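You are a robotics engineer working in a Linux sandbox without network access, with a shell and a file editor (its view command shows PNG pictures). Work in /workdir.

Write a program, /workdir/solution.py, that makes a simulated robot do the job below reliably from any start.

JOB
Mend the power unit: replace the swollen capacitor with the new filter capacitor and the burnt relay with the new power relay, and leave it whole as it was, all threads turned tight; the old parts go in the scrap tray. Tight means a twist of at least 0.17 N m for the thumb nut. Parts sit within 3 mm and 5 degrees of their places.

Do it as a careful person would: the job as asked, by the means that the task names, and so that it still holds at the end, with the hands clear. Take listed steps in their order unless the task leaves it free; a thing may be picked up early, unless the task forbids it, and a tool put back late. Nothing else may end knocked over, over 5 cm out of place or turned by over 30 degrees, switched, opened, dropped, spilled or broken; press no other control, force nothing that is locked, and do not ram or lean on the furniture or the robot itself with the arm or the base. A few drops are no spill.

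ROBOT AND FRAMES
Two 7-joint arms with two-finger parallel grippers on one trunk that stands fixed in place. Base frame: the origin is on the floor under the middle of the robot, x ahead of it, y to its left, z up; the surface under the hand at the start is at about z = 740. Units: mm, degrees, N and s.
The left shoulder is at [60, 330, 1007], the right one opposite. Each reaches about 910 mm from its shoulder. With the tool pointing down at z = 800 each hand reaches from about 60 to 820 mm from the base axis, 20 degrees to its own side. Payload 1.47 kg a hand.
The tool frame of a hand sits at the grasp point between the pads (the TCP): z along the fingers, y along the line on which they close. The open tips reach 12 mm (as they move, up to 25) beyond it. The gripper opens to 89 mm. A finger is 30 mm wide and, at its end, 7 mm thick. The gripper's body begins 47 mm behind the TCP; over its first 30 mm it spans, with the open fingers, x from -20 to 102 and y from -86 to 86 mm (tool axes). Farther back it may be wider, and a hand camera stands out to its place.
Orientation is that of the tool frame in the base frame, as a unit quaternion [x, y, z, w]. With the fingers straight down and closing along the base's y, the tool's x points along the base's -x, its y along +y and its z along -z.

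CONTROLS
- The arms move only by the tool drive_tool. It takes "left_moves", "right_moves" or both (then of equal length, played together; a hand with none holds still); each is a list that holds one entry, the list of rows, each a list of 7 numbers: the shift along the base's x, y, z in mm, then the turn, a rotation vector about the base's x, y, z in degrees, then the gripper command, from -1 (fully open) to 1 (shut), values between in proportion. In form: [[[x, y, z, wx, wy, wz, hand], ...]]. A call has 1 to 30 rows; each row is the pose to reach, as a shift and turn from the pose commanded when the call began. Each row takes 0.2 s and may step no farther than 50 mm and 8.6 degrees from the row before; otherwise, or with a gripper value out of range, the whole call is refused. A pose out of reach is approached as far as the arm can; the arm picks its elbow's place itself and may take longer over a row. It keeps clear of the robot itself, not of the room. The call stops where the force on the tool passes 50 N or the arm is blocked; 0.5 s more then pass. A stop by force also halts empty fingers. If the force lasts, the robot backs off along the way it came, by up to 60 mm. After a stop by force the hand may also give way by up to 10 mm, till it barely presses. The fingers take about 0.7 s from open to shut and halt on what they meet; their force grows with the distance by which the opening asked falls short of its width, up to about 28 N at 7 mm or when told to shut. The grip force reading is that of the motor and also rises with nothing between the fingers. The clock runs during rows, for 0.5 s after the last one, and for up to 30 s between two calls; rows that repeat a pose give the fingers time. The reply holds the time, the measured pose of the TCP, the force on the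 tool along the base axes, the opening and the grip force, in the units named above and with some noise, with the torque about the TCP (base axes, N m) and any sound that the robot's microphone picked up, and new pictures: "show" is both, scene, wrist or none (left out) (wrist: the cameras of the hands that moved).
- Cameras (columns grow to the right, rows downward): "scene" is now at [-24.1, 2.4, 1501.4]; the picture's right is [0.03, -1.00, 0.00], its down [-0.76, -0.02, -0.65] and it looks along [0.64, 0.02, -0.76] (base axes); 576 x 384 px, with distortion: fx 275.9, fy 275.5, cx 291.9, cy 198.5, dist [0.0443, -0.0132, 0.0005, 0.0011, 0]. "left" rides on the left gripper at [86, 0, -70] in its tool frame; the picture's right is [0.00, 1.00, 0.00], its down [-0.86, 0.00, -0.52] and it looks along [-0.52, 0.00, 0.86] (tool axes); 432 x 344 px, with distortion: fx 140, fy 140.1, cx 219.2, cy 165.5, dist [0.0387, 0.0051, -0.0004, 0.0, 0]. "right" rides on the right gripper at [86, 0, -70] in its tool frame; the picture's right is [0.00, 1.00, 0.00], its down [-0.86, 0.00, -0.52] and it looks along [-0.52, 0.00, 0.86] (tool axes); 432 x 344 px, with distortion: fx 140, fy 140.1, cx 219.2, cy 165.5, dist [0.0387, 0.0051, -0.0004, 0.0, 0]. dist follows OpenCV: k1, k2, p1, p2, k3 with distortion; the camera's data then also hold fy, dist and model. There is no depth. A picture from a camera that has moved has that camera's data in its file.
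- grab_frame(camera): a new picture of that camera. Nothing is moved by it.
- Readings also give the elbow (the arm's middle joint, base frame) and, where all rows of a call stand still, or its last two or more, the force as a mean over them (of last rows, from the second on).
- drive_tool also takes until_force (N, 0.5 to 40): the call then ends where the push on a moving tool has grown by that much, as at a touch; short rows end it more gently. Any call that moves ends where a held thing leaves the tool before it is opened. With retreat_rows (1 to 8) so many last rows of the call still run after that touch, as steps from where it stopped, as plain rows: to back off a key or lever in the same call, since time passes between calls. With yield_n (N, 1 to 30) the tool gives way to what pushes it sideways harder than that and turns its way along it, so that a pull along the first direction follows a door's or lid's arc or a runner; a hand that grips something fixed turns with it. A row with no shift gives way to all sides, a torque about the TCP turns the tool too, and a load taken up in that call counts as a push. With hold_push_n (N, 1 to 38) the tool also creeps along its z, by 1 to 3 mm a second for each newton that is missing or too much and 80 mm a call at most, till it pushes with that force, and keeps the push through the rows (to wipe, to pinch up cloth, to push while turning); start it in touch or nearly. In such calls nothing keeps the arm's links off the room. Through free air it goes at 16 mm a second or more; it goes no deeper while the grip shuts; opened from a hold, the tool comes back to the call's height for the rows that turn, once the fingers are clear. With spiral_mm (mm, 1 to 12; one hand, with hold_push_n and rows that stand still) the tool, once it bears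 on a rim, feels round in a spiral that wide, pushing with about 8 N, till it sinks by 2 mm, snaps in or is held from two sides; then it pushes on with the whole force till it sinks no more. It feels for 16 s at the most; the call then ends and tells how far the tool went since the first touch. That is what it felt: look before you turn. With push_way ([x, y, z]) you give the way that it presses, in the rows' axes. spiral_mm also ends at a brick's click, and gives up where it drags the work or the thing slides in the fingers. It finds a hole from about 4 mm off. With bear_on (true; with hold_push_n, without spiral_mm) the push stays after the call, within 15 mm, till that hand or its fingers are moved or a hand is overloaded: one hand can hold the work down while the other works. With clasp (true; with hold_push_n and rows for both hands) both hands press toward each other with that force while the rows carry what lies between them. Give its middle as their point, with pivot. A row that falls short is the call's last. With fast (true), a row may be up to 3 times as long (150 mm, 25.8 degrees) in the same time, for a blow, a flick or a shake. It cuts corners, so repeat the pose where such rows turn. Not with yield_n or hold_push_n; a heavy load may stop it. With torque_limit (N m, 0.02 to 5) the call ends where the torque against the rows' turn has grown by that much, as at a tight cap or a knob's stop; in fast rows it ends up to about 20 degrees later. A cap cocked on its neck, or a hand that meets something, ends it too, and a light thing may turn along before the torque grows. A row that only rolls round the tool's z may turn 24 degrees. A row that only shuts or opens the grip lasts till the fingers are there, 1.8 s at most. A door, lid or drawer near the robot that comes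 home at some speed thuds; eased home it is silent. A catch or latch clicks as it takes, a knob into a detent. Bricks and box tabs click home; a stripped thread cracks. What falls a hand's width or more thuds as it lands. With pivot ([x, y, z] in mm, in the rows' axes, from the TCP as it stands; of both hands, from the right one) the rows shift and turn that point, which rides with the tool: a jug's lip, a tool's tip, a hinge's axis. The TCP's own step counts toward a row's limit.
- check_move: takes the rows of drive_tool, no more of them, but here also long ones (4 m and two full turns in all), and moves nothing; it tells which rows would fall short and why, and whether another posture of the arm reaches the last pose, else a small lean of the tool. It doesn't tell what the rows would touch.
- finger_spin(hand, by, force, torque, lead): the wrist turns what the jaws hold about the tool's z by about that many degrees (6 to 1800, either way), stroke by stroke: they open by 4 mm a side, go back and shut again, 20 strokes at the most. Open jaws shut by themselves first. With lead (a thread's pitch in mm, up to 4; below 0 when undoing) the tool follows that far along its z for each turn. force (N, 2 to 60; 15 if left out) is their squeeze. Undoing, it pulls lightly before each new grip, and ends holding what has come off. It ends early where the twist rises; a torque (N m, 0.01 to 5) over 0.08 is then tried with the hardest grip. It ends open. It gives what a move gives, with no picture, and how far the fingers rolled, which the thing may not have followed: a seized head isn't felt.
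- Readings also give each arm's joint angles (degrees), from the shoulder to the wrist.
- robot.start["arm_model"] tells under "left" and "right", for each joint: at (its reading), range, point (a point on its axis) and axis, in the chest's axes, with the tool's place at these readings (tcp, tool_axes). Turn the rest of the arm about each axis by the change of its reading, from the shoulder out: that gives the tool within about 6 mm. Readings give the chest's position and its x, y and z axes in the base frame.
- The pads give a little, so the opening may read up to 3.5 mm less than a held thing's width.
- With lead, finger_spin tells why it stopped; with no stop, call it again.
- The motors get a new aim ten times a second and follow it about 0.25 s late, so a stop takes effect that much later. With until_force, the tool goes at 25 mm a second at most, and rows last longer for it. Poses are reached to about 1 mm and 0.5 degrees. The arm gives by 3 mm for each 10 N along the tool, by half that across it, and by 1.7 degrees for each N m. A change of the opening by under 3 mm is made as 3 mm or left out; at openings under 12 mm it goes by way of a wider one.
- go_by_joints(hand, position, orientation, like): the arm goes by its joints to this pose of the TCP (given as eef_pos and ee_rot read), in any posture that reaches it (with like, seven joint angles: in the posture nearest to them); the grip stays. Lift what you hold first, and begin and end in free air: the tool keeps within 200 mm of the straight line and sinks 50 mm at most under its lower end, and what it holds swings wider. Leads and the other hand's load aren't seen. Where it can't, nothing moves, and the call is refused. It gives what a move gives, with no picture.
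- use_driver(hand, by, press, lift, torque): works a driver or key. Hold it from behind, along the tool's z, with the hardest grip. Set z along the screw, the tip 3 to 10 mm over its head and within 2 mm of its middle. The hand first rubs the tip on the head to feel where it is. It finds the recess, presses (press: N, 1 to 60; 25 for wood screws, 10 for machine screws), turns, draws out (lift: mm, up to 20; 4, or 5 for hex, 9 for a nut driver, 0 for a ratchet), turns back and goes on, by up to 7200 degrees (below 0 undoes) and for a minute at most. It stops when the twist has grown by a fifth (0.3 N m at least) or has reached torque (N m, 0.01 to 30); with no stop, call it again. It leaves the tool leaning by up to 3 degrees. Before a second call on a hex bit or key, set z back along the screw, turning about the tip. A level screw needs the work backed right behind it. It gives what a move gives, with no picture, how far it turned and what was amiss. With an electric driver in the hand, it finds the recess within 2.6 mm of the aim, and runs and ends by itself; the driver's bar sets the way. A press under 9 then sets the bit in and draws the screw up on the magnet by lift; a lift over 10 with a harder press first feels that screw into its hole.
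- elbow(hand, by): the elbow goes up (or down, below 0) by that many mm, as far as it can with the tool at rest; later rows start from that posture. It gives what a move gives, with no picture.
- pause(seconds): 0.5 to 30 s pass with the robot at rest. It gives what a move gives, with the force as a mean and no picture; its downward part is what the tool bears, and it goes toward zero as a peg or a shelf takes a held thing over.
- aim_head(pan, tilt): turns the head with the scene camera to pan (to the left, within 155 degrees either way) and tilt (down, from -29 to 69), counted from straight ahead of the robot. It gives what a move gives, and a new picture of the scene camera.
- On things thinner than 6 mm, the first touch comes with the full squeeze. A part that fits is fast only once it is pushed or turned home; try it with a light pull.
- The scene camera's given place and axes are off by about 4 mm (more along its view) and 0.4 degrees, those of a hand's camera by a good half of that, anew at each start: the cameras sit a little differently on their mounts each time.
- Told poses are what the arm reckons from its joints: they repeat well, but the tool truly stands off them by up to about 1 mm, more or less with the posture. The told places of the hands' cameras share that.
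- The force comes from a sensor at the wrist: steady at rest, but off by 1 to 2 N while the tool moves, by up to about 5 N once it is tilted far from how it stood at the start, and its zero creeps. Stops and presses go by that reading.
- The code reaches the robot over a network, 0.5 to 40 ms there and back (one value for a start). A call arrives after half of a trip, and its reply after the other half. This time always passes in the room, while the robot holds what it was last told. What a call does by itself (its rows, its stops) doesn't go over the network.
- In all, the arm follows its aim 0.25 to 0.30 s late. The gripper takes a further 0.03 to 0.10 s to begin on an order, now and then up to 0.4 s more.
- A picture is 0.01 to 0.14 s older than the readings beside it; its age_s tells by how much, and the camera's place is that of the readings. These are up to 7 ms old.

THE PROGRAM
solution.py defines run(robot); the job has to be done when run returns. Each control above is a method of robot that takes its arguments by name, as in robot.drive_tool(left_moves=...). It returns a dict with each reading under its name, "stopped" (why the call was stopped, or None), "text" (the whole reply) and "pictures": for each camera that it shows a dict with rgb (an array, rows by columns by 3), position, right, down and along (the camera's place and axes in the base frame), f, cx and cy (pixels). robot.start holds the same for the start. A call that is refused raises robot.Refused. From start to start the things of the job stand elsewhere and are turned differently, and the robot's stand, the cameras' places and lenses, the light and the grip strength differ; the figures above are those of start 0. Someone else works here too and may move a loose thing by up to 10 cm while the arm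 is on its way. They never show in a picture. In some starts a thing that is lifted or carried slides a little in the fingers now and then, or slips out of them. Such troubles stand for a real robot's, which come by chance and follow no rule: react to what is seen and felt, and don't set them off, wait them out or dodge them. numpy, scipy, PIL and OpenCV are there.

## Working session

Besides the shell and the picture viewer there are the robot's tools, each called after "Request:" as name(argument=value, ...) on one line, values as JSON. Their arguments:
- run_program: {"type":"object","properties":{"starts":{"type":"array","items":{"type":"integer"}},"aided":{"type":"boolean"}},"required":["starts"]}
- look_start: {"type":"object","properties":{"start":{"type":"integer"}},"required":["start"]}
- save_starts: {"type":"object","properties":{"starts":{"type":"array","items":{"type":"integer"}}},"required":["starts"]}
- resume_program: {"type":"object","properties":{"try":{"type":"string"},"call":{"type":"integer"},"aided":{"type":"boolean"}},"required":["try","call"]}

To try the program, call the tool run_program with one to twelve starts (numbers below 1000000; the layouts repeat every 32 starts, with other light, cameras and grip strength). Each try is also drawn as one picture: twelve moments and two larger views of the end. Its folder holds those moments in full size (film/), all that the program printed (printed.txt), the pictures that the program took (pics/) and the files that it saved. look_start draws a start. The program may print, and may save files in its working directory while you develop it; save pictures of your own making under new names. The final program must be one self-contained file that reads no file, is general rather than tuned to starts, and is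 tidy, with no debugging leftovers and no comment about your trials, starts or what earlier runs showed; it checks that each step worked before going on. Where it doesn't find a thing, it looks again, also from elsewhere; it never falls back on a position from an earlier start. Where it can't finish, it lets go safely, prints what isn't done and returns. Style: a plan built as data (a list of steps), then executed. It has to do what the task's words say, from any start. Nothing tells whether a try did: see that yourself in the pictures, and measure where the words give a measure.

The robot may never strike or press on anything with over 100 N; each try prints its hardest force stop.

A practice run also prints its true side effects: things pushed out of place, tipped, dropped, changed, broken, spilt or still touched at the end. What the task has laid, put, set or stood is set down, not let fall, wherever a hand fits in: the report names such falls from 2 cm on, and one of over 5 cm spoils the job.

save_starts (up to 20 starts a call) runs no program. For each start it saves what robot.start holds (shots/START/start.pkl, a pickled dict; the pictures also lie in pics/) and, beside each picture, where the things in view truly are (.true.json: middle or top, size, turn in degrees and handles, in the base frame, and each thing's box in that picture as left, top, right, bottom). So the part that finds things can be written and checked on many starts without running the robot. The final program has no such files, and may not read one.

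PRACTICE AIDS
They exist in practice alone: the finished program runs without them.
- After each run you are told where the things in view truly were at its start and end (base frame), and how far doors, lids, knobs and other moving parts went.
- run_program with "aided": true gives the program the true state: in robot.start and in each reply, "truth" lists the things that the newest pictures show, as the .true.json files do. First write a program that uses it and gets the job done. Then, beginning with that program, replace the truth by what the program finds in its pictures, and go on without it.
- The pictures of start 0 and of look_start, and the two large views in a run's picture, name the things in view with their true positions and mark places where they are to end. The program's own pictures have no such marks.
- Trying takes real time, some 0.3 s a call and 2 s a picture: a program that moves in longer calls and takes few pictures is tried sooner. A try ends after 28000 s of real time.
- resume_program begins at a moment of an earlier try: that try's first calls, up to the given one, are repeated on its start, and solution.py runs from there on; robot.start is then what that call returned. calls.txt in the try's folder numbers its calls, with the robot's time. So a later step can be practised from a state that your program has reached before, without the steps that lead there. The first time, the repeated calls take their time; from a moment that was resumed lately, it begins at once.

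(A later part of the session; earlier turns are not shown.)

```bash
cd /workdir; ls dev dev/src runs; wc -l dev/src/*; cat dev/build.sh; cat dev/src/10_base.py dev/src/20_chain.py
```

```text
dev:
avg.py
build.sh
e1.py
e2.py
e3.py
e4.py
e5.py
e6.py
e7.py
e8.py
e9.py
geo.py
kin.py
layouts.pkl
lib0.py
mont.py
mounts.pkl
src
t1.py
t2.py
t3.py
t4.py
t5.py
t6.py
t7.py
t8.py
truth.py
vis.py

dev/src:
10_base.py
20_chain.py
22_shapes.py
25_view.py
27_things.py
30_arm.py

runs:
003_start0
004_start0
005_start0
006_start0
007_start0
008_start0
009_start0
010_start0
011_start0
  117 dev/src/10_base.py
  116 dev/src/20_chain.py
  105 dev/src/22_shapes.py
  242 dev/src/25_view.py
  135 dev/src/27_things.py
  231 dev/src/30_arm.py
  946 total
#!/bin/bash
cd /workdir; cat dev/src/*.py "$@" > solution.py; python3 -c "import ast;ast.parse(open('solution.py').read())"
"""Mend the power unit: swap its capacitor and its relay, then close it up again.

The right hand opens the unit, pulls the old parts and plugs in the new ones.
The new parts lie on their sides, so the left hand lifts each one by its pin end
and offers it to the right hand, which takes it by the head.

Lengths are in mm, angles in degrees, forces in N; poses are 4 x 4 matrices.
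"""
import copy
from collections import namedtuple

import cv2
import numpy as np
from scipy.spatial.transform import Rotation as Rot

TABLE = 740.0


class Failed(Exception):
    """A step that can't be finished."""


class Slipped(Exception):
    """An attempt that went wrong in a way that a fresh attempt may mend."""


# ---------------------------------------------------------------- poses

def shift(x=0.0, y=0.0, z=0.0):
    pose = np.eye(4)
    pose[:3, 3] = x, y, z
    return pose


def turn(x=0.0, y=0.0, z=0.0):
    pose = np.eye(4)
    pose[:3, :3] = cv2.Rodrigues(np.radians([x, y, z]))[0]
    return pose


def inv(pose):
    return np.linalg.inv(pose)


def carry(pose, points):
    return np.asarray(points, float) @ pose[:3, :3].T + pose[:3, 3]


def rotvec(pose):
    return Rot.from_matrix(pose[:3, :3]).as_rotvec(degrees=True)


def heading(vector):
    return float(np.degrees(np.arctan2(vector[1], vector[0])))


def wrap(angle, period=360.0):
    return (angle + period / 2) % period - period / 2


def unit_vector(vector):
    vector = np.asarray(vector, float)
    return vector / np.maximum(np.linalg.norm(vector, axis=-1, keepdims=True), 1e-9)


def flat(x, y, z=TABLE, yaw=0.0):
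    """The pose of a level thing."""
    return shift(x, y, z) @ turn(z=yaw)


FINGERS_DOWN = turn(y=180)


def over(x, y, z, yaw=0.0):
    """A tool pose with the fingers down; at yaw 0 the camera is on the robot's side."""
    return flat(x, y, z, yaw) @ FINGERS_DOWN


def raised(pose, by):
    return shift(z=by) @ pose


def at_height(pose, z):
    return raised(pose, z - pose[2, 3])


def apart(first, second):
    return float(np.linalg.norm((first - second)[:3, 3]))


def aligning(start, end):
    """The least turn that takes one direction into another."""
    axis = np.cross(start, end)
    return turn(*unit_vector(axis) * np.degrees(np.arctan2(np.linalg.norm(axis), np.dot(start, end))))


UP = np.array([0.0, 0.0, 1.0])
LEVEL = np.eye(4)
Box = namedtuple("Box", "pose half")


def box(pose, x, y, z):
    """The box that spans these ranges in the frame of the pose."""
    low, high = np.array([x, y, z], float).T
    return Box(pose @ shift(*(low + high) / 2), (high - low) / 2)


def distance_to(boxes, points):
    """The signed distance from each point to the nearest of the boxes."""
    nearest = np.full(points.shape[:-1], 1e4)
    for pose, half in boxes:
        beyond = np.abs((points - pose[:3, 3]) @ pose[:3, :3]) - half
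        gap = np.linalg.norm(np.maximum(beyond, 0), axis=-1) + np.minimum(beyond.max(-1), 0)
        nearest = np.minimum(nearest, gap)
    return nearest


# ---------------------------------------------------------------- arm geometry

OPEN = 89.0
FINGER_HALF = 15.0


def tip_reach(width):
    """How far the fingertips stand beyond the TCP at this opening."""
    return float(np.interp(width, [0, 22, 36, 45, 60, 75, 89], [24.6, 25.4, 24.7, 23.7, 21.1, 17.2, 12.3]))


def hand_balls(width):
    """Balls (x, y, z, radius) in the tool frame that cover the fingers, the body and the camera."""
    tip, half = tip_reach(width), width / 2
    balls = [(0, 0, -140, 48), (-36, 0, -100, 27), (86, 0, -70, 26), (50, 0, -100, 24)]
    for side in (-1, 1):
        balls += [(x, side * (half + 4), tip - back, 4.5) for x in (-11, 0, 11) for back in (4.5, 12, 20, 28, 36)]
        balls += [(x, side * (half + 8), tip - back, 5.5) for x in (-5, 5) for back in (19, 28, 36)]
        balls += [(0, side * (half + 10), tip - 46, 14), (0, side * (half + 24), tip - 63, 19),
                  (0, side * 24, -80, 33), (0, side * 20, -112, 38)]
    return np.array(balls, float)


class Chain:
    """The joints of one arm. Its methods take many postures at once, one to a row."""

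    def __init__(self, start, side):
        model = start["arm_model"][side]
        chest = np.eye(4)
        chest[:3, :3], chest[:3, 3] = np.array(start["chest axes"]).T, start["chest position"]
        self.zero = np.array(model["at"])
        self.low, self.high = np.array(model["range"]).T
        self.points = carry(chest, model["point"])
        self.axes = unit_vector(model["axis"]) @ chest[:3, :3].T
        self.tool = np.eye(4)
        self.tool[:3, :3] = Rot.from_matrix(np.array(model["tool_axes"]).T).as_matrix()
        self.tool[:3, 3] = model["tcp"]
        self.tool = chest @ self.tool
        self.cross = np.array([np.cross(np.eye(3), axis) for axis in self.axes])

    def forward(self, postures):
        """The tool poses, and the points and axes of the joints."""
        angles = np.radians(np.atleast_2d(postures) - self.zero)[..., None, None]
        turns = np.eye(3) + np.sin(angles) * self.cross + (1 - np.cos(angles)) * (self.cross @ self.cross)
        links = np.tile(np.eye(4), turns.shape[:2] + (1, 1))
        links[..., :3, :3] = turns
        links[..., :3, 3] = self.points - np.einsum("njab,jb->nja", turns, self.points)
        for joint in range(1, 7):
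            links[:, joint] = links[:, joint - 1] @ links[:, joint]
        points = np.einsum("njab,jb->nja", links[..., :3, :3], self.points) + links[..., :3, 3]
        axes = np.einsum("njab,jb->nja", links[..., :3, :3], self.axes)
        return links[:, 6] @ self.tool, points, axes

    def _toward(self, postures, pose, damping):
        """The least change of the joints that leads toward the pose, and how far off the tool is."""
        tools, points, axes = self.forward(postures)
        lever = 200.0
        jacobian = np.concatenate([np.cross(axes, tools[:, None, :3, 3] - points), lever * axes], -1)
        off = np.c_[pose[:3, 3] - tools[:, :3, 3],
                    lever * Rot.from_matrix(pose[:3, :3] @ tools[:, :3, :3].transpose(0, 2, 1)).as_rotvec()]
        normal = jacobian.transpose(0, 2, 1) @ jacobian + damping ** 2 * np.eye(6)
        change = (jacobian @ np.linalg.solve(normal, off[..., None]))[..., 0]
        return np.degrees(change), np.linalg.norm(off, axis=1)

    def postures(self, pose, near):
        """A spread of postures that reach the pose, with the elbow above the wrist's line."""
        bearing = heading(pose[:3, 3] - self.points[0]) * np.sign(self.axes[0, 2])
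        found = np.array([near] + [[bearing - 0.6 * swivel, 35, swivel, 90, wrist, 70, near[6]]
                                   for swivel in range(-120, 121, 15) for wrist in (-70, 0, 70)], float)
        for _ in range(28):
            change, off = self._toward(found, pose, 8.0)
            found += change * np.minimum(1, 25 / (np.abs(change).max(1, keepdims=True) + 1e-9))
        found = wrap(found)
        return found[(off < 0.5) & (self.play(found) > 3)]

    def follow(self, postures, poses):
        """The postures that the controller passes while the tool moves through these poses."""
        postures, path = np.atleast_2d(postures).astype(float), []
        for pose in poses:
            for _ in range(2):
                change, off = self._toward(postures, pose, 2.0)
                postures = postures + np.clip(change, -15, 15)
            path.append(np.where(off[:, None] < 3, postures, self.high))
        return np.stack(path, 1)

    def play(self, postures):
        """How far the joint nearest to its end is from that end."""
        return np.minimum(postures - self.low, self.high - postures).min(-1)

    def balls(self, postures, hand):
        """The middles and radii of balls that cover the arm, followed by the given balls of the hand."""
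        tools, points, axes = self.forward(postures)
        shoulder, elbow, wrist, flange = points[:, 0], points[:, 3], points[:, 5], points[:, 6]
        forearm = axes[:, 4] * np.sign(np.sum(axes[:, 4] * (wrist - elbow), 1, keepdims=True))
        links = [((shoulder + elbow) / 2, 68), (elbow - 20 * axes[:, 3], 55), (elbow + 68 * axes[:, 3], 58),
                 (wrist - 325 * forearm + 30 * axes[:, 3], 55), (wrist - 220 * forearm, 55),
                 (wrist - 140 * forearm, 52), (wrist - 25 * forearm + 50 * axes[:, 5], 48),
                 (wrist - 25 * forearm - 50 * axes[:, 5], 48), (flange - 110 * tools[:, :3, 2], 55),
                 (flange - 40 * tools[:, :3, 2], 50)]
        held = hand[:, :3] @ tools[:, :3, :3].transpose(0, 2, 1) + tools[:, None, :3, 3]
        middles = np.concatenate([np.stack([middle for middle, _ in links], 1), held], 1)
        return middles, np.r_[[radius for _, radius in links], hand[:, 3]]


def poses_between(first, last, step=15.0, angle=6.0):
    """Poses along the straight way from one pose to another, without the first."""
    way, spin = last[:3, 3] - first[:3, 3], rotvec(last @ inv(first))
    count = max(1, int(np.ceil(max(np.linalg.norm(way) / step, np.linalg.norm(spin) / angle) - 1e-6)))
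    poses = []
    for share in np.arange(1, count + 1) / count:
        pose = turn(*spin * share) @ first
        pose[:3, 3] = first[:3, 3] + way * share
        poses.append(pose)
    return poses
```

```bash
cd /workdir; cat dev/src/22_shapes.py dev/src/25_view.py
```

```text
# ---------------------------------------------------------------- shapes

class Shape:
    """What a camera sees of a thing.

    edges: rows of (point, direction, normal of one face, normal of the other face).
    spots: rows of (point, normal times area), each with the name of its colour.
    solids: boxes that hide what lies behind them.
    """

    def __init__(self, edges, spots, colours, solids=()):
        self.edges, self.spots = np.reshape(edges, (-1, 4, 3)), np.reshape(spots, (-1, 2, 3))
        self.colours, self.solids = np.array(colours, str), list(solids)

    def __add__(self, other):
        return Shape(np.vstack([self.edges, other.edges]), np.vstack([self.spots, other.spots]),
                     np.r_[self.colours, other.colours], self.solids + other.solids)

    def placed(self, pose):
        edges, spots = self.edges @ pose[:3, :3].T, self.spots @ pose[:3, :3].T
        edges[:, 0] += pose[:3, 3]
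        spots[:, 0] += pose[:3, 3]
        return Shape(edges, spots, self.colours, [Box(pose @ place, half) for place, half in self.solids])

    @property
    def middle(self):
        return self.edges[:, 0].mean(0)


def rectangle(x, y):
    return np.array([[x[0], y[0]], [x[1], y[0]], [x[1], y[1]], [x[0], y[1]]], float)


def square(half):
    return rectangle((-half, half), (-half, half))


def circle(radius, count=36):
    angles = np.linspace(0, 2 * np.pi, count, endpoint=False)
    return radius * np.c_[np.cos(angles), np.sin(angles)]


def shares(length, step):
    count = max(1, round(length / step))
    return (np.arange(count) + 0.5) / count


def line(start, end, normal, other=(0, 0, 0), step=2.5):
    """An edge between faces with these normals; with one normal, a border painted on that face."""
    start, way = np.array(start, float), np.subtract(end, start)
    return Shape([[start + share * way, unit_vector(way), normal, other]
                  for share in shares(np.linalg.norm(way), step)], [], [])


def face(outline, z, colour, up=1.0, step=2.5):
    """The spots of a level face."""
    low, size = outline.min(0), np.ptp(outline, axis=0)
    grid = [low + size * (a, b) for a in shares(size[0], step) for b in shares(size[1], step)]
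    spots = [[(*point, z), (0, 0, up * size.prod() / len(grid))] for point in grid
             if colour and cv2.pointPolygonTest(outline.astype(np.float32), tuple(point), False) > 0]
    return Shape([], spots, [colour] * len(spots))


def patch(outline, z, colour, step=2.5):
    """A level patch of colour with its border."""
    borders = (line((*a, z), (*b, z), (0, 0, 1), step=step) for a, b in zip(outline, np.roll(outline, -1, 0)))
    return sum(borders, face(outline, z, colour, step=1.5 * step))


def prism(outline, z, side=None, top=None, bottom=None, step=2.5, rims=(0, 1)):
    """An upright solid with these colours; rims tells which of the lower and the upper rim show as edges."""
    shape = face(outline, z[1], top, 1.0, 1.5 * step) + face(outline, z[0], bottom, -1.0, 1.5 * step)
    ends = np.roll(outline, -1, 0)
    normals = unit_vector(np.c_[(ends - outline)[:, ::-1] * (1, -1), np.zeros(len(ends))])
    for a, b, normal, before in zip(outline, ends, normals, np.roll(normals, 1, 0)):
        shape += line((*a, z[0]), (*a, z[1]), normal, before, step)
        for rim in rims:
            shape += line((*a, z[rim]), (*b, z[rim]), normal, (0, 0, 2 * rim - 1), step)
        wide, high = np.linalg.norm(b - a), z[1] - z[0]
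        grid = [(*(a + (b - a) * s), z[0] + high * t) for s in shares(wide, 2 * step) for t in shares(high, 2 * step)]
        if side:
            shape += Shape([], [[point, normal * wide * high / len(grid)] for point in grid], [side] * len(grid))
    return shape


def solid(x, y, z):
    return Shape([], [], [], [box(np.eye(4), x, y, z)])


def corners(of):
    signs = np.array([[x, y, z] for x in (-1, 1) for y in (-1, 1) for z in (-1, 1)])
    return carry(of.pose, signs * of.half)


def hidden(points, eye, boxes):
    """Which points lie behind one of the boxes."""
    behind = np.zeros(len(points), bool)
    for pose, half in boxes:
        start = (eye - pose[:3, 3]) @ pose[:3, :3]
        way = (points - eye) @ pose[:3, :3] + 1e-9
        cuts = np.stack([(0.6 - half - start) / way, (half - 0.6 - start) / way])
        behind |= np.maximum(cuts.min(0).max(1), 0) < np.minimum(cuts.max(0).min(1), 1)
    return behind


# ---------------------------------------------------------------- pictures

NOMINAL_MOUNT = shift(86, 0, -70) @ turn(y=-31.12) @ turn(z=90)

# Hue (middle, half width), and the ranges of saturation and of brightness against the picture's highlights.
COLOURS = {
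    "table": ((195, 30), (0.04, 0.24), (0.6, 9)),
    "slate": ((215, 14), (0.20, 0.60), (0.12, 0.85)),
    "blue": ((228, 12), (0.33, 9), (0.10, 9)),
    "orange": ((23, 13), (0.38, 9), (0.22, 9)),
    "red": ((0, 10), (0.45, 9), (0.22, 9)),
    "yellow": ((51, 11), (0.30, 9), (0.40, 9)),
    "brass": ((42, 12), (0.30, 9), (0.22, 9)),
    "brown": ((28, 22), (0.22, 0.85), (-9, 0.5)),
    "grey": ((0, 999), (-9, 0.2), (0.2, 0.78)),
    "silver": ((0, 999), (-9, 0.28), (0.25, 9)),
    "white": ((0, 999), (-9, 0.055), (0.85, 9)),
    "black": ((0, 999), (-9, 9), (-9, 0.28)),
}
# How much a match proves, for colours that the surroundings have as well.
PROOF = {"silver": 0.05, "black": 0.6}


def ramp(value, width):
    return np.clip(0.5 + value / width, 0, 1)


class View:
    """A hand camera's picture and the camera's pose (x right, y down, z along the view)."""

    def __init__(self, picture, tool, width, mount):
        rgb = np.asarray(picture["rgb"], np.float32)
        body = rgb[-34:, 170:270].mean((0, 1))
        rgb = rgb * (body.mean() / body)
        self.rgb = rgb / np.percentile(rgb[:260].max(-1), 88)
        self.lens = np.array([[picture["f"], 0, picture["cx"] - 0.5],
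                              [0, picture.get("fy", picture["f"]), picture["cy"] - 0.5], [0, 0, 1]])
        self.dist = np.array(picture.get("dist", np.zeros(5)), float)
        self.tool, self.width, self.pose = tool, width, tool @ mount
        self.eye = self.pose[:3, 3]
        self.hsv = cv2.cvtColor(cv2.GaussianBlur(self.rgb, (0, 0), 0.7), cv2.COLOR_RGB2HSV)
        self.clear = np.zeros(rgb.shape[:2], np.float32)
        self.clear[2:-2, 2:-2] = 1
        self.maps = {}

    def pixels(self, points):
        """Where points of the base frame show in the picture."""
        local = (np.asarray(points, float) - self.eye) @ self.pose[:3, :3]
        x, y = np.moveaxis(np.clip(local[..., :2] / np.maximum(local[..., 2:], 1e-3), -3, 3), -1, 0)
        k1, k2, p1, p2, k3 = self.dist
        r2 = x * x + y * y
        scale = 1 + np.minimum(r2, 4) * (k1 + np.minimum(r2, 4) * (k2 + k3 * np.minimum(r2, 4)))
        bent = np.stack([x * scale + 2 * p1 * x * y + p2 * (r2 + 2 * x * x),
                         y * scale + p1 * (r2 + 2 * y * y) + 2 * p2 * x * y], -1)
        return bent * self.lens.diagonal()[:2] + self.lens[:2, 2]

    def on_level(self, pixels, z):
        """The points at height z that show at these pixels."""
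        pixels = np.asarray(pixels, float)
        straight = cv2.undistortPoints(pixels.reshape(-1, 1, 2), self.lens, self.dist).reshape(pixels.shape)
        rays = np.concatenate([straight, np.ones_like(straight[..., :1])], -1) @ self.pose[:3, :3].T
        return self.eye + rays * (z - self.eye[2]) / np.minimum(rays[..., 2:], -1e-3)

    def without(self, hulls):
        """A copy in which whatever lies in line with each of these sets of corners counts as hidden."""
        view = copy.copy(self)
        view.clear, view.maps = self.clear.copy(), {}
        for points in hulls:
            hull = cv2.convexHull(np.round(self.pixels(points)).astype(np.int32))
            cv2.fillConvexPoly(view.clear, hull, 0)
            cv2.polylines(view.clear, [hull], True, 0, 2)
        return view

    def without_hand(self):
        tip, half = tip_reach(self.width), self.width / 2
        pad = [(0, 0), (7.5, 0), (12, 14), (0, 46), (15, 46)]
        link = [(2, 34), (20, 34), (2, 66), (86 - half, tip + 62)]
        hulls = [[(x, side * (half + out), tip - back) for out, back in outline for x in (-FINGER_HALF, FINGER_HALF)]
                 for outline in (pad, link) for side in (-1, 1)]
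        hulls.append([(x, y, -57) for x in (0, 53) for y in (-60, 60)])
        return self.without([carry(self.tool, hull) for hull in hulls])

    def colour(self, name):
        """For each pixel up to 1 where it has that colour, less than 0 where it hasn't, and 0 where it is hidden."""
        if name.startswith("not "):
            return 0.4 * self.clear - self.colour(name[4:])
        if name not in self.maps:
            (hue, hues), (pale, rich), (dim, bright) = COLOURS[name]
            h, s, v = np.moveaxis(self.hsv, -1, 0)
            match = (ramp(hues - np.abs(wrap(h - hue)), 6) * ramp(s - pale, 0.04 + 0.15 * max(pale, 0))
                     * ramp(rich - s, 0.08) * ramp(v - dim, 0.1) * ramp(bright - v, 0.12))
            self.maps[name] = (((0.6 + PROOF.get(name, 1)) * match - 0.6) * self.clear).astype(np.float32)
        return self.maps[name]

    @staticmethod
    def read(image, pixels, method=cv2.INTER_LINEAR):
        """The image's values at pixels given as a table of rows and columns."""
        return cv2.remap(image, pixels.astype(np.float32), None, method, borderMode=cv2.BORDER_CONSTANT)

    def shows(self, name, points):
        """The colour's agreement at points of the base frame, given as a table of rows and columns."""
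        return self.read(self.colour(name), self.pixels(points))


# ---------------------------------------------------------------- fitting shapes to pictures

def nudged(pose, pivot, axes, nudges):
    """The pose after each row of nudges: a shift along the axes and a turn about them at the pivot."""
    nudges, pivot, axes = np.atleast_2d(nudges), carry(pose, pivot), axes[:3, :3]
    turns = Rot.from_rotvec(nudges[:, 3:] @ axes.T, degrees=True).as_matrix()
    poses = np.tile(np.eye(4), (len(nudges), 1, 1))
    poses[:, :3, :3] = turns @ pose[:3, :3]
    poses[:, :3, 3] = pivot + nudges[:, :3] @ axes.T + turns @ (pose[:3, 3] - pivot)
    return poses


def likeness(shape, poses, views):
    """How well the shape's colours agree with the pictures at each pose, from -1 to 1."""
    poses = np.reshape(poses, (-1, 4, 4))
    turns = poses[:, :3, :3].transpose(0, 2, 1)
    points, normals = shape.spots[:, 0] @ turns + poses[:, None, :3, 3], shape.spots[:, 1] @ turns
    score, total = np.zeros(len(poses)), np.zeros(len(poses))
    for view in views:
        toward = view.eye - points
        areas = np.maximum(np.sum(normals * toward, -1), 0) / np.sum(toward * toward, -1) ** 1.5
        pixels = view.pixels(points)
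        for name in np.unique(shape.colours):
            chosen = shape.colours == name
            score += np.sum(areas[:, chosen] * view.read(view.colour(name), pixels[:, chosen]), 1)
        total += np.sum(areas * (0.4 + 0.6 * view.read(view.clear, pixels)), 1)
    return score / max(total.max(), 1e-9)


def seek(shape, pose, views, spread, axes=LEVEL, rounds=9, count=140):
    """Search round a pose for the one where the colours agree best. Gives it and its likeness."""
    random, spread = np.random.default_rng(1), np.array(spread, float)
    middle, reach = np.zeros(6), spread
    for _ in range(rounds):
        nudges = np.vstack([middle, middle + reach * random.normal(size=(count, 6))])
        far = np.sum((nudges / np.maximum(spread, 1e-9)) ** 2, 1)
        scores = likeness(shape, nudged(pose, shape.middle, axes, nudges), views) - 0.002 * far
        best = nudges[np.argsort(-scores)[:count // 12]]
        middle, reach = best[:count // 30].mean(0), 0.3 * reach + 0.8 * best.std(0)
    found = nudged(pose, shape.middle, axes, middle)[0]
    return found, likeness(shape, found, views)[0]


def edge_offsets(shape, pose, view, reach):
    """The shape's points on edges in sight, their normals in the picture, and where the picture has an edge."""
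    eye = carry(inv(pose), view.eye)
    points, ways, first, second = np.moveaxis(shape.edges, 1, 0)
    facing = [np.sum(normal * unit_vector(eye - points), 1) > 0 for normal in (first, second)]
    crease = np.sum(first * second, 1) < 0.7
    shown = ((facing[0] ^ facing[1]) | (facing[0] & crease)) & ~hidden(points, eye, shape.solids)
    pixels = view.pixels(carry(pose, points))
    shown &= view.read(view.clear, pixels[None])[0] > 0.9
    points, pixels = points[shown], pixels[shown]
    if not shown.any():
        return points, pixels, np.zeros(0), np.zeros(0)
    along = unit_vector(view.pixels(carry(pose, points + 0.5 * ways[shown])) - pixels)
    across = along[:, ::-1] * (1, -1)
    steps = np.arange(-reach - 1, reach + 1.01, 0.5)
    scan = pixels[:, None] + steps[:, None] * across[:, None]
    profile = sum(view.read(view.rgb, scan + side * along[:, None], cv2.INTER_CUBIC) for side in (-1, 0, 1)) / 3
    profile = cv2.GaussianBlur(profile, (5, 1), 1.0, borderType=cv2.BORDER_REPLICATE)
    slope = np.linalg.norm(profile[:, 2:] - profile[:, :-2], axis=-1)
    before, here, after = slope[:, :-2], slope[:, 1:-1], slope[:, 2:]
    peaks = here * (here >= before) * (here > after)
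    rows, best = np.arange(len(points)), np.argmax(peaks * np.exp(-(steps[2:-2] / reach) ** 2), 1)
    bend = np.minimum(before + after - 2 * here, -1e-6)[rows, best]
    offsets = steps[2:-2][best] + np.clip(0.25 * (before - after)[rows, best] / bend, -0.25, 0.25)
    return points, across, offsets, peaks[rows, best] ** 2 / (peaks[rows, best] ** 2 + 0.05 ** 2)


def snap(shape, pose, views, spread, axes=LEVEL, reaches=(3, 3, 2, 2, 1.5, 1.5, 1.5)):
    """Move a nearly right pose till the shape's edges lie on the pictures'. Gives it and the share that do."""
    nudge, share = np.zeros(6), 0.0
    prior = 1 / np.maximum(spread, 1e-3) ** 2
    for reach in reaches:
        poses = nudged(pose, shape.middle, axes, nudge + np.vstack([np.zeros(6), 0.01 * np.eye(6)]))
        rows = []
        for view in views:
            points, across, offsets, trust = edge_offsets(shape, poses[0], view, reach)
            pixels = view.pixels([carry(each, points) for each in poses])
            rows.append(np.c_[np.sum((pixels[1:] - pixels[0]) * across, -1).T / 0.01, offsets, trust])
        rows = np.vstack(rows)
        slopes, offsets, trust, step = rows[:, :6], rows[:, 6], rows[:, 7], np.zeros(6)
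        for scale in (0.6 * reach, 0.35 * reach, 0.3 * reach):
            weights = trust / (1 + ((offsets - slopes @ step) / scale) ** 2) ** 2
            step = np.linalg.solve(slopes.T * weights @ slopes + np.diag(prior),
                                   slopes.T @ (weights * offsets) - prior * nudge)
        nudge += step
        share = np.sum(trust * (np.abs(offsets - slopes @ step) < 0.75)) / max(len(trust), 20)
    return nudged(pose, shape.middle, axes, nudge)[0], share


def find_mount(picture, width):
    """How a hand's camera truly sits, from where its own fingers show in a picture."""
    view, pads = View(picture, np.eye(4), width, NOMINAL_MOUNT), pad_shape(width)
    rough, _ = seek(pads, np.eye(4), [view], (2, 2, 1, 0, 0, 0), NOMINAL_MOUNT)
    fine, share = snap(pads, rough, [view], (3, 3, 4, 0, 0, 0), NOMINAL_MOUNT, (4, 3, 3, 2, 2, 1.5, 1.5))
    return inv(fine) @ NOMINAL_MOUNT, share


def grid(x, y, z, step):
    """A table of level points that covers these ranges."""
    return np.stack(np.broadcast_arrays(np.arange(*x, step)[:, None], np.arange(*y, step), z), -1)


def find_table(views):
    """The ranges of x and y that the table's top covers, or None."""
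    points = grid((150, 1100), (-700, 900), TABLE, 5)
    top = np.max([view.shows("table", points) for view in views], 0) > 0.3
    _, labels, sizes, _ = cv2.connectedComponentsWithStats(cv2.morphologyEx(
        top.astype(np.uint8), cv2.MORPH_OPEN, np.ones((5, 5))))
    if len(sizes) < 2 or sizes[1:, cv2.CC_STAT_AREA].max() < 3000:
        return None
    x, y, _ = points[labels == 1 + sizes[1:, cv2.CC_STAT_AREA].argmax()].T
    return tuple(np.percentile(x, [0.3, 99.7])), tuple(np.percentile(y, [0.3, 99.7]))


def search(thing, views, x, y, level=TABLE):
    """Look for a thing that rests within these ranges. Gives the few poses where its colours agree best."""
    shape, step, tried, found = thing.shape, thing.size / 5, [], []
    for rest in thing.rests:
        anchor = carry(rest, shape.spots[shape.colours == thing.colour, 0].mean(0))
        cells = grid(x, y, level + anchor[2], step)
        cells = cells[np.max([view.shows(thing.colour, cells) for view in views], 0) > 0.05]
        turned = np.array([turn(z=yaw) @ shift(*-anchor) @ rest for yaw in thing.yaws])
        tried += [shift(*cell) @ turned for cell in cells[::1 + len(cells) // 300]]
    if not tried:
        return found
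    tried = np.concatenate(tried)
    scores = likeness(shape, tried, views)
    while len(found) < 6 and scores.max() > 0:
        pose = tried[scores.argmax()]
        found.append(seek(shape, pose, views, (0.6 * step, 0.6 * step, 0, 0, 0, 9), rounds=6, count=90)[0])
        alike = np.einsum("nab,ab->n", tried[:, :3, :3], pose[:3, :3]) > 2.4
        scores[alike & (np.linalg.norm((tried - pose)[:, :3, 3], axis=1) < thing.size)] = -1
    return found
```

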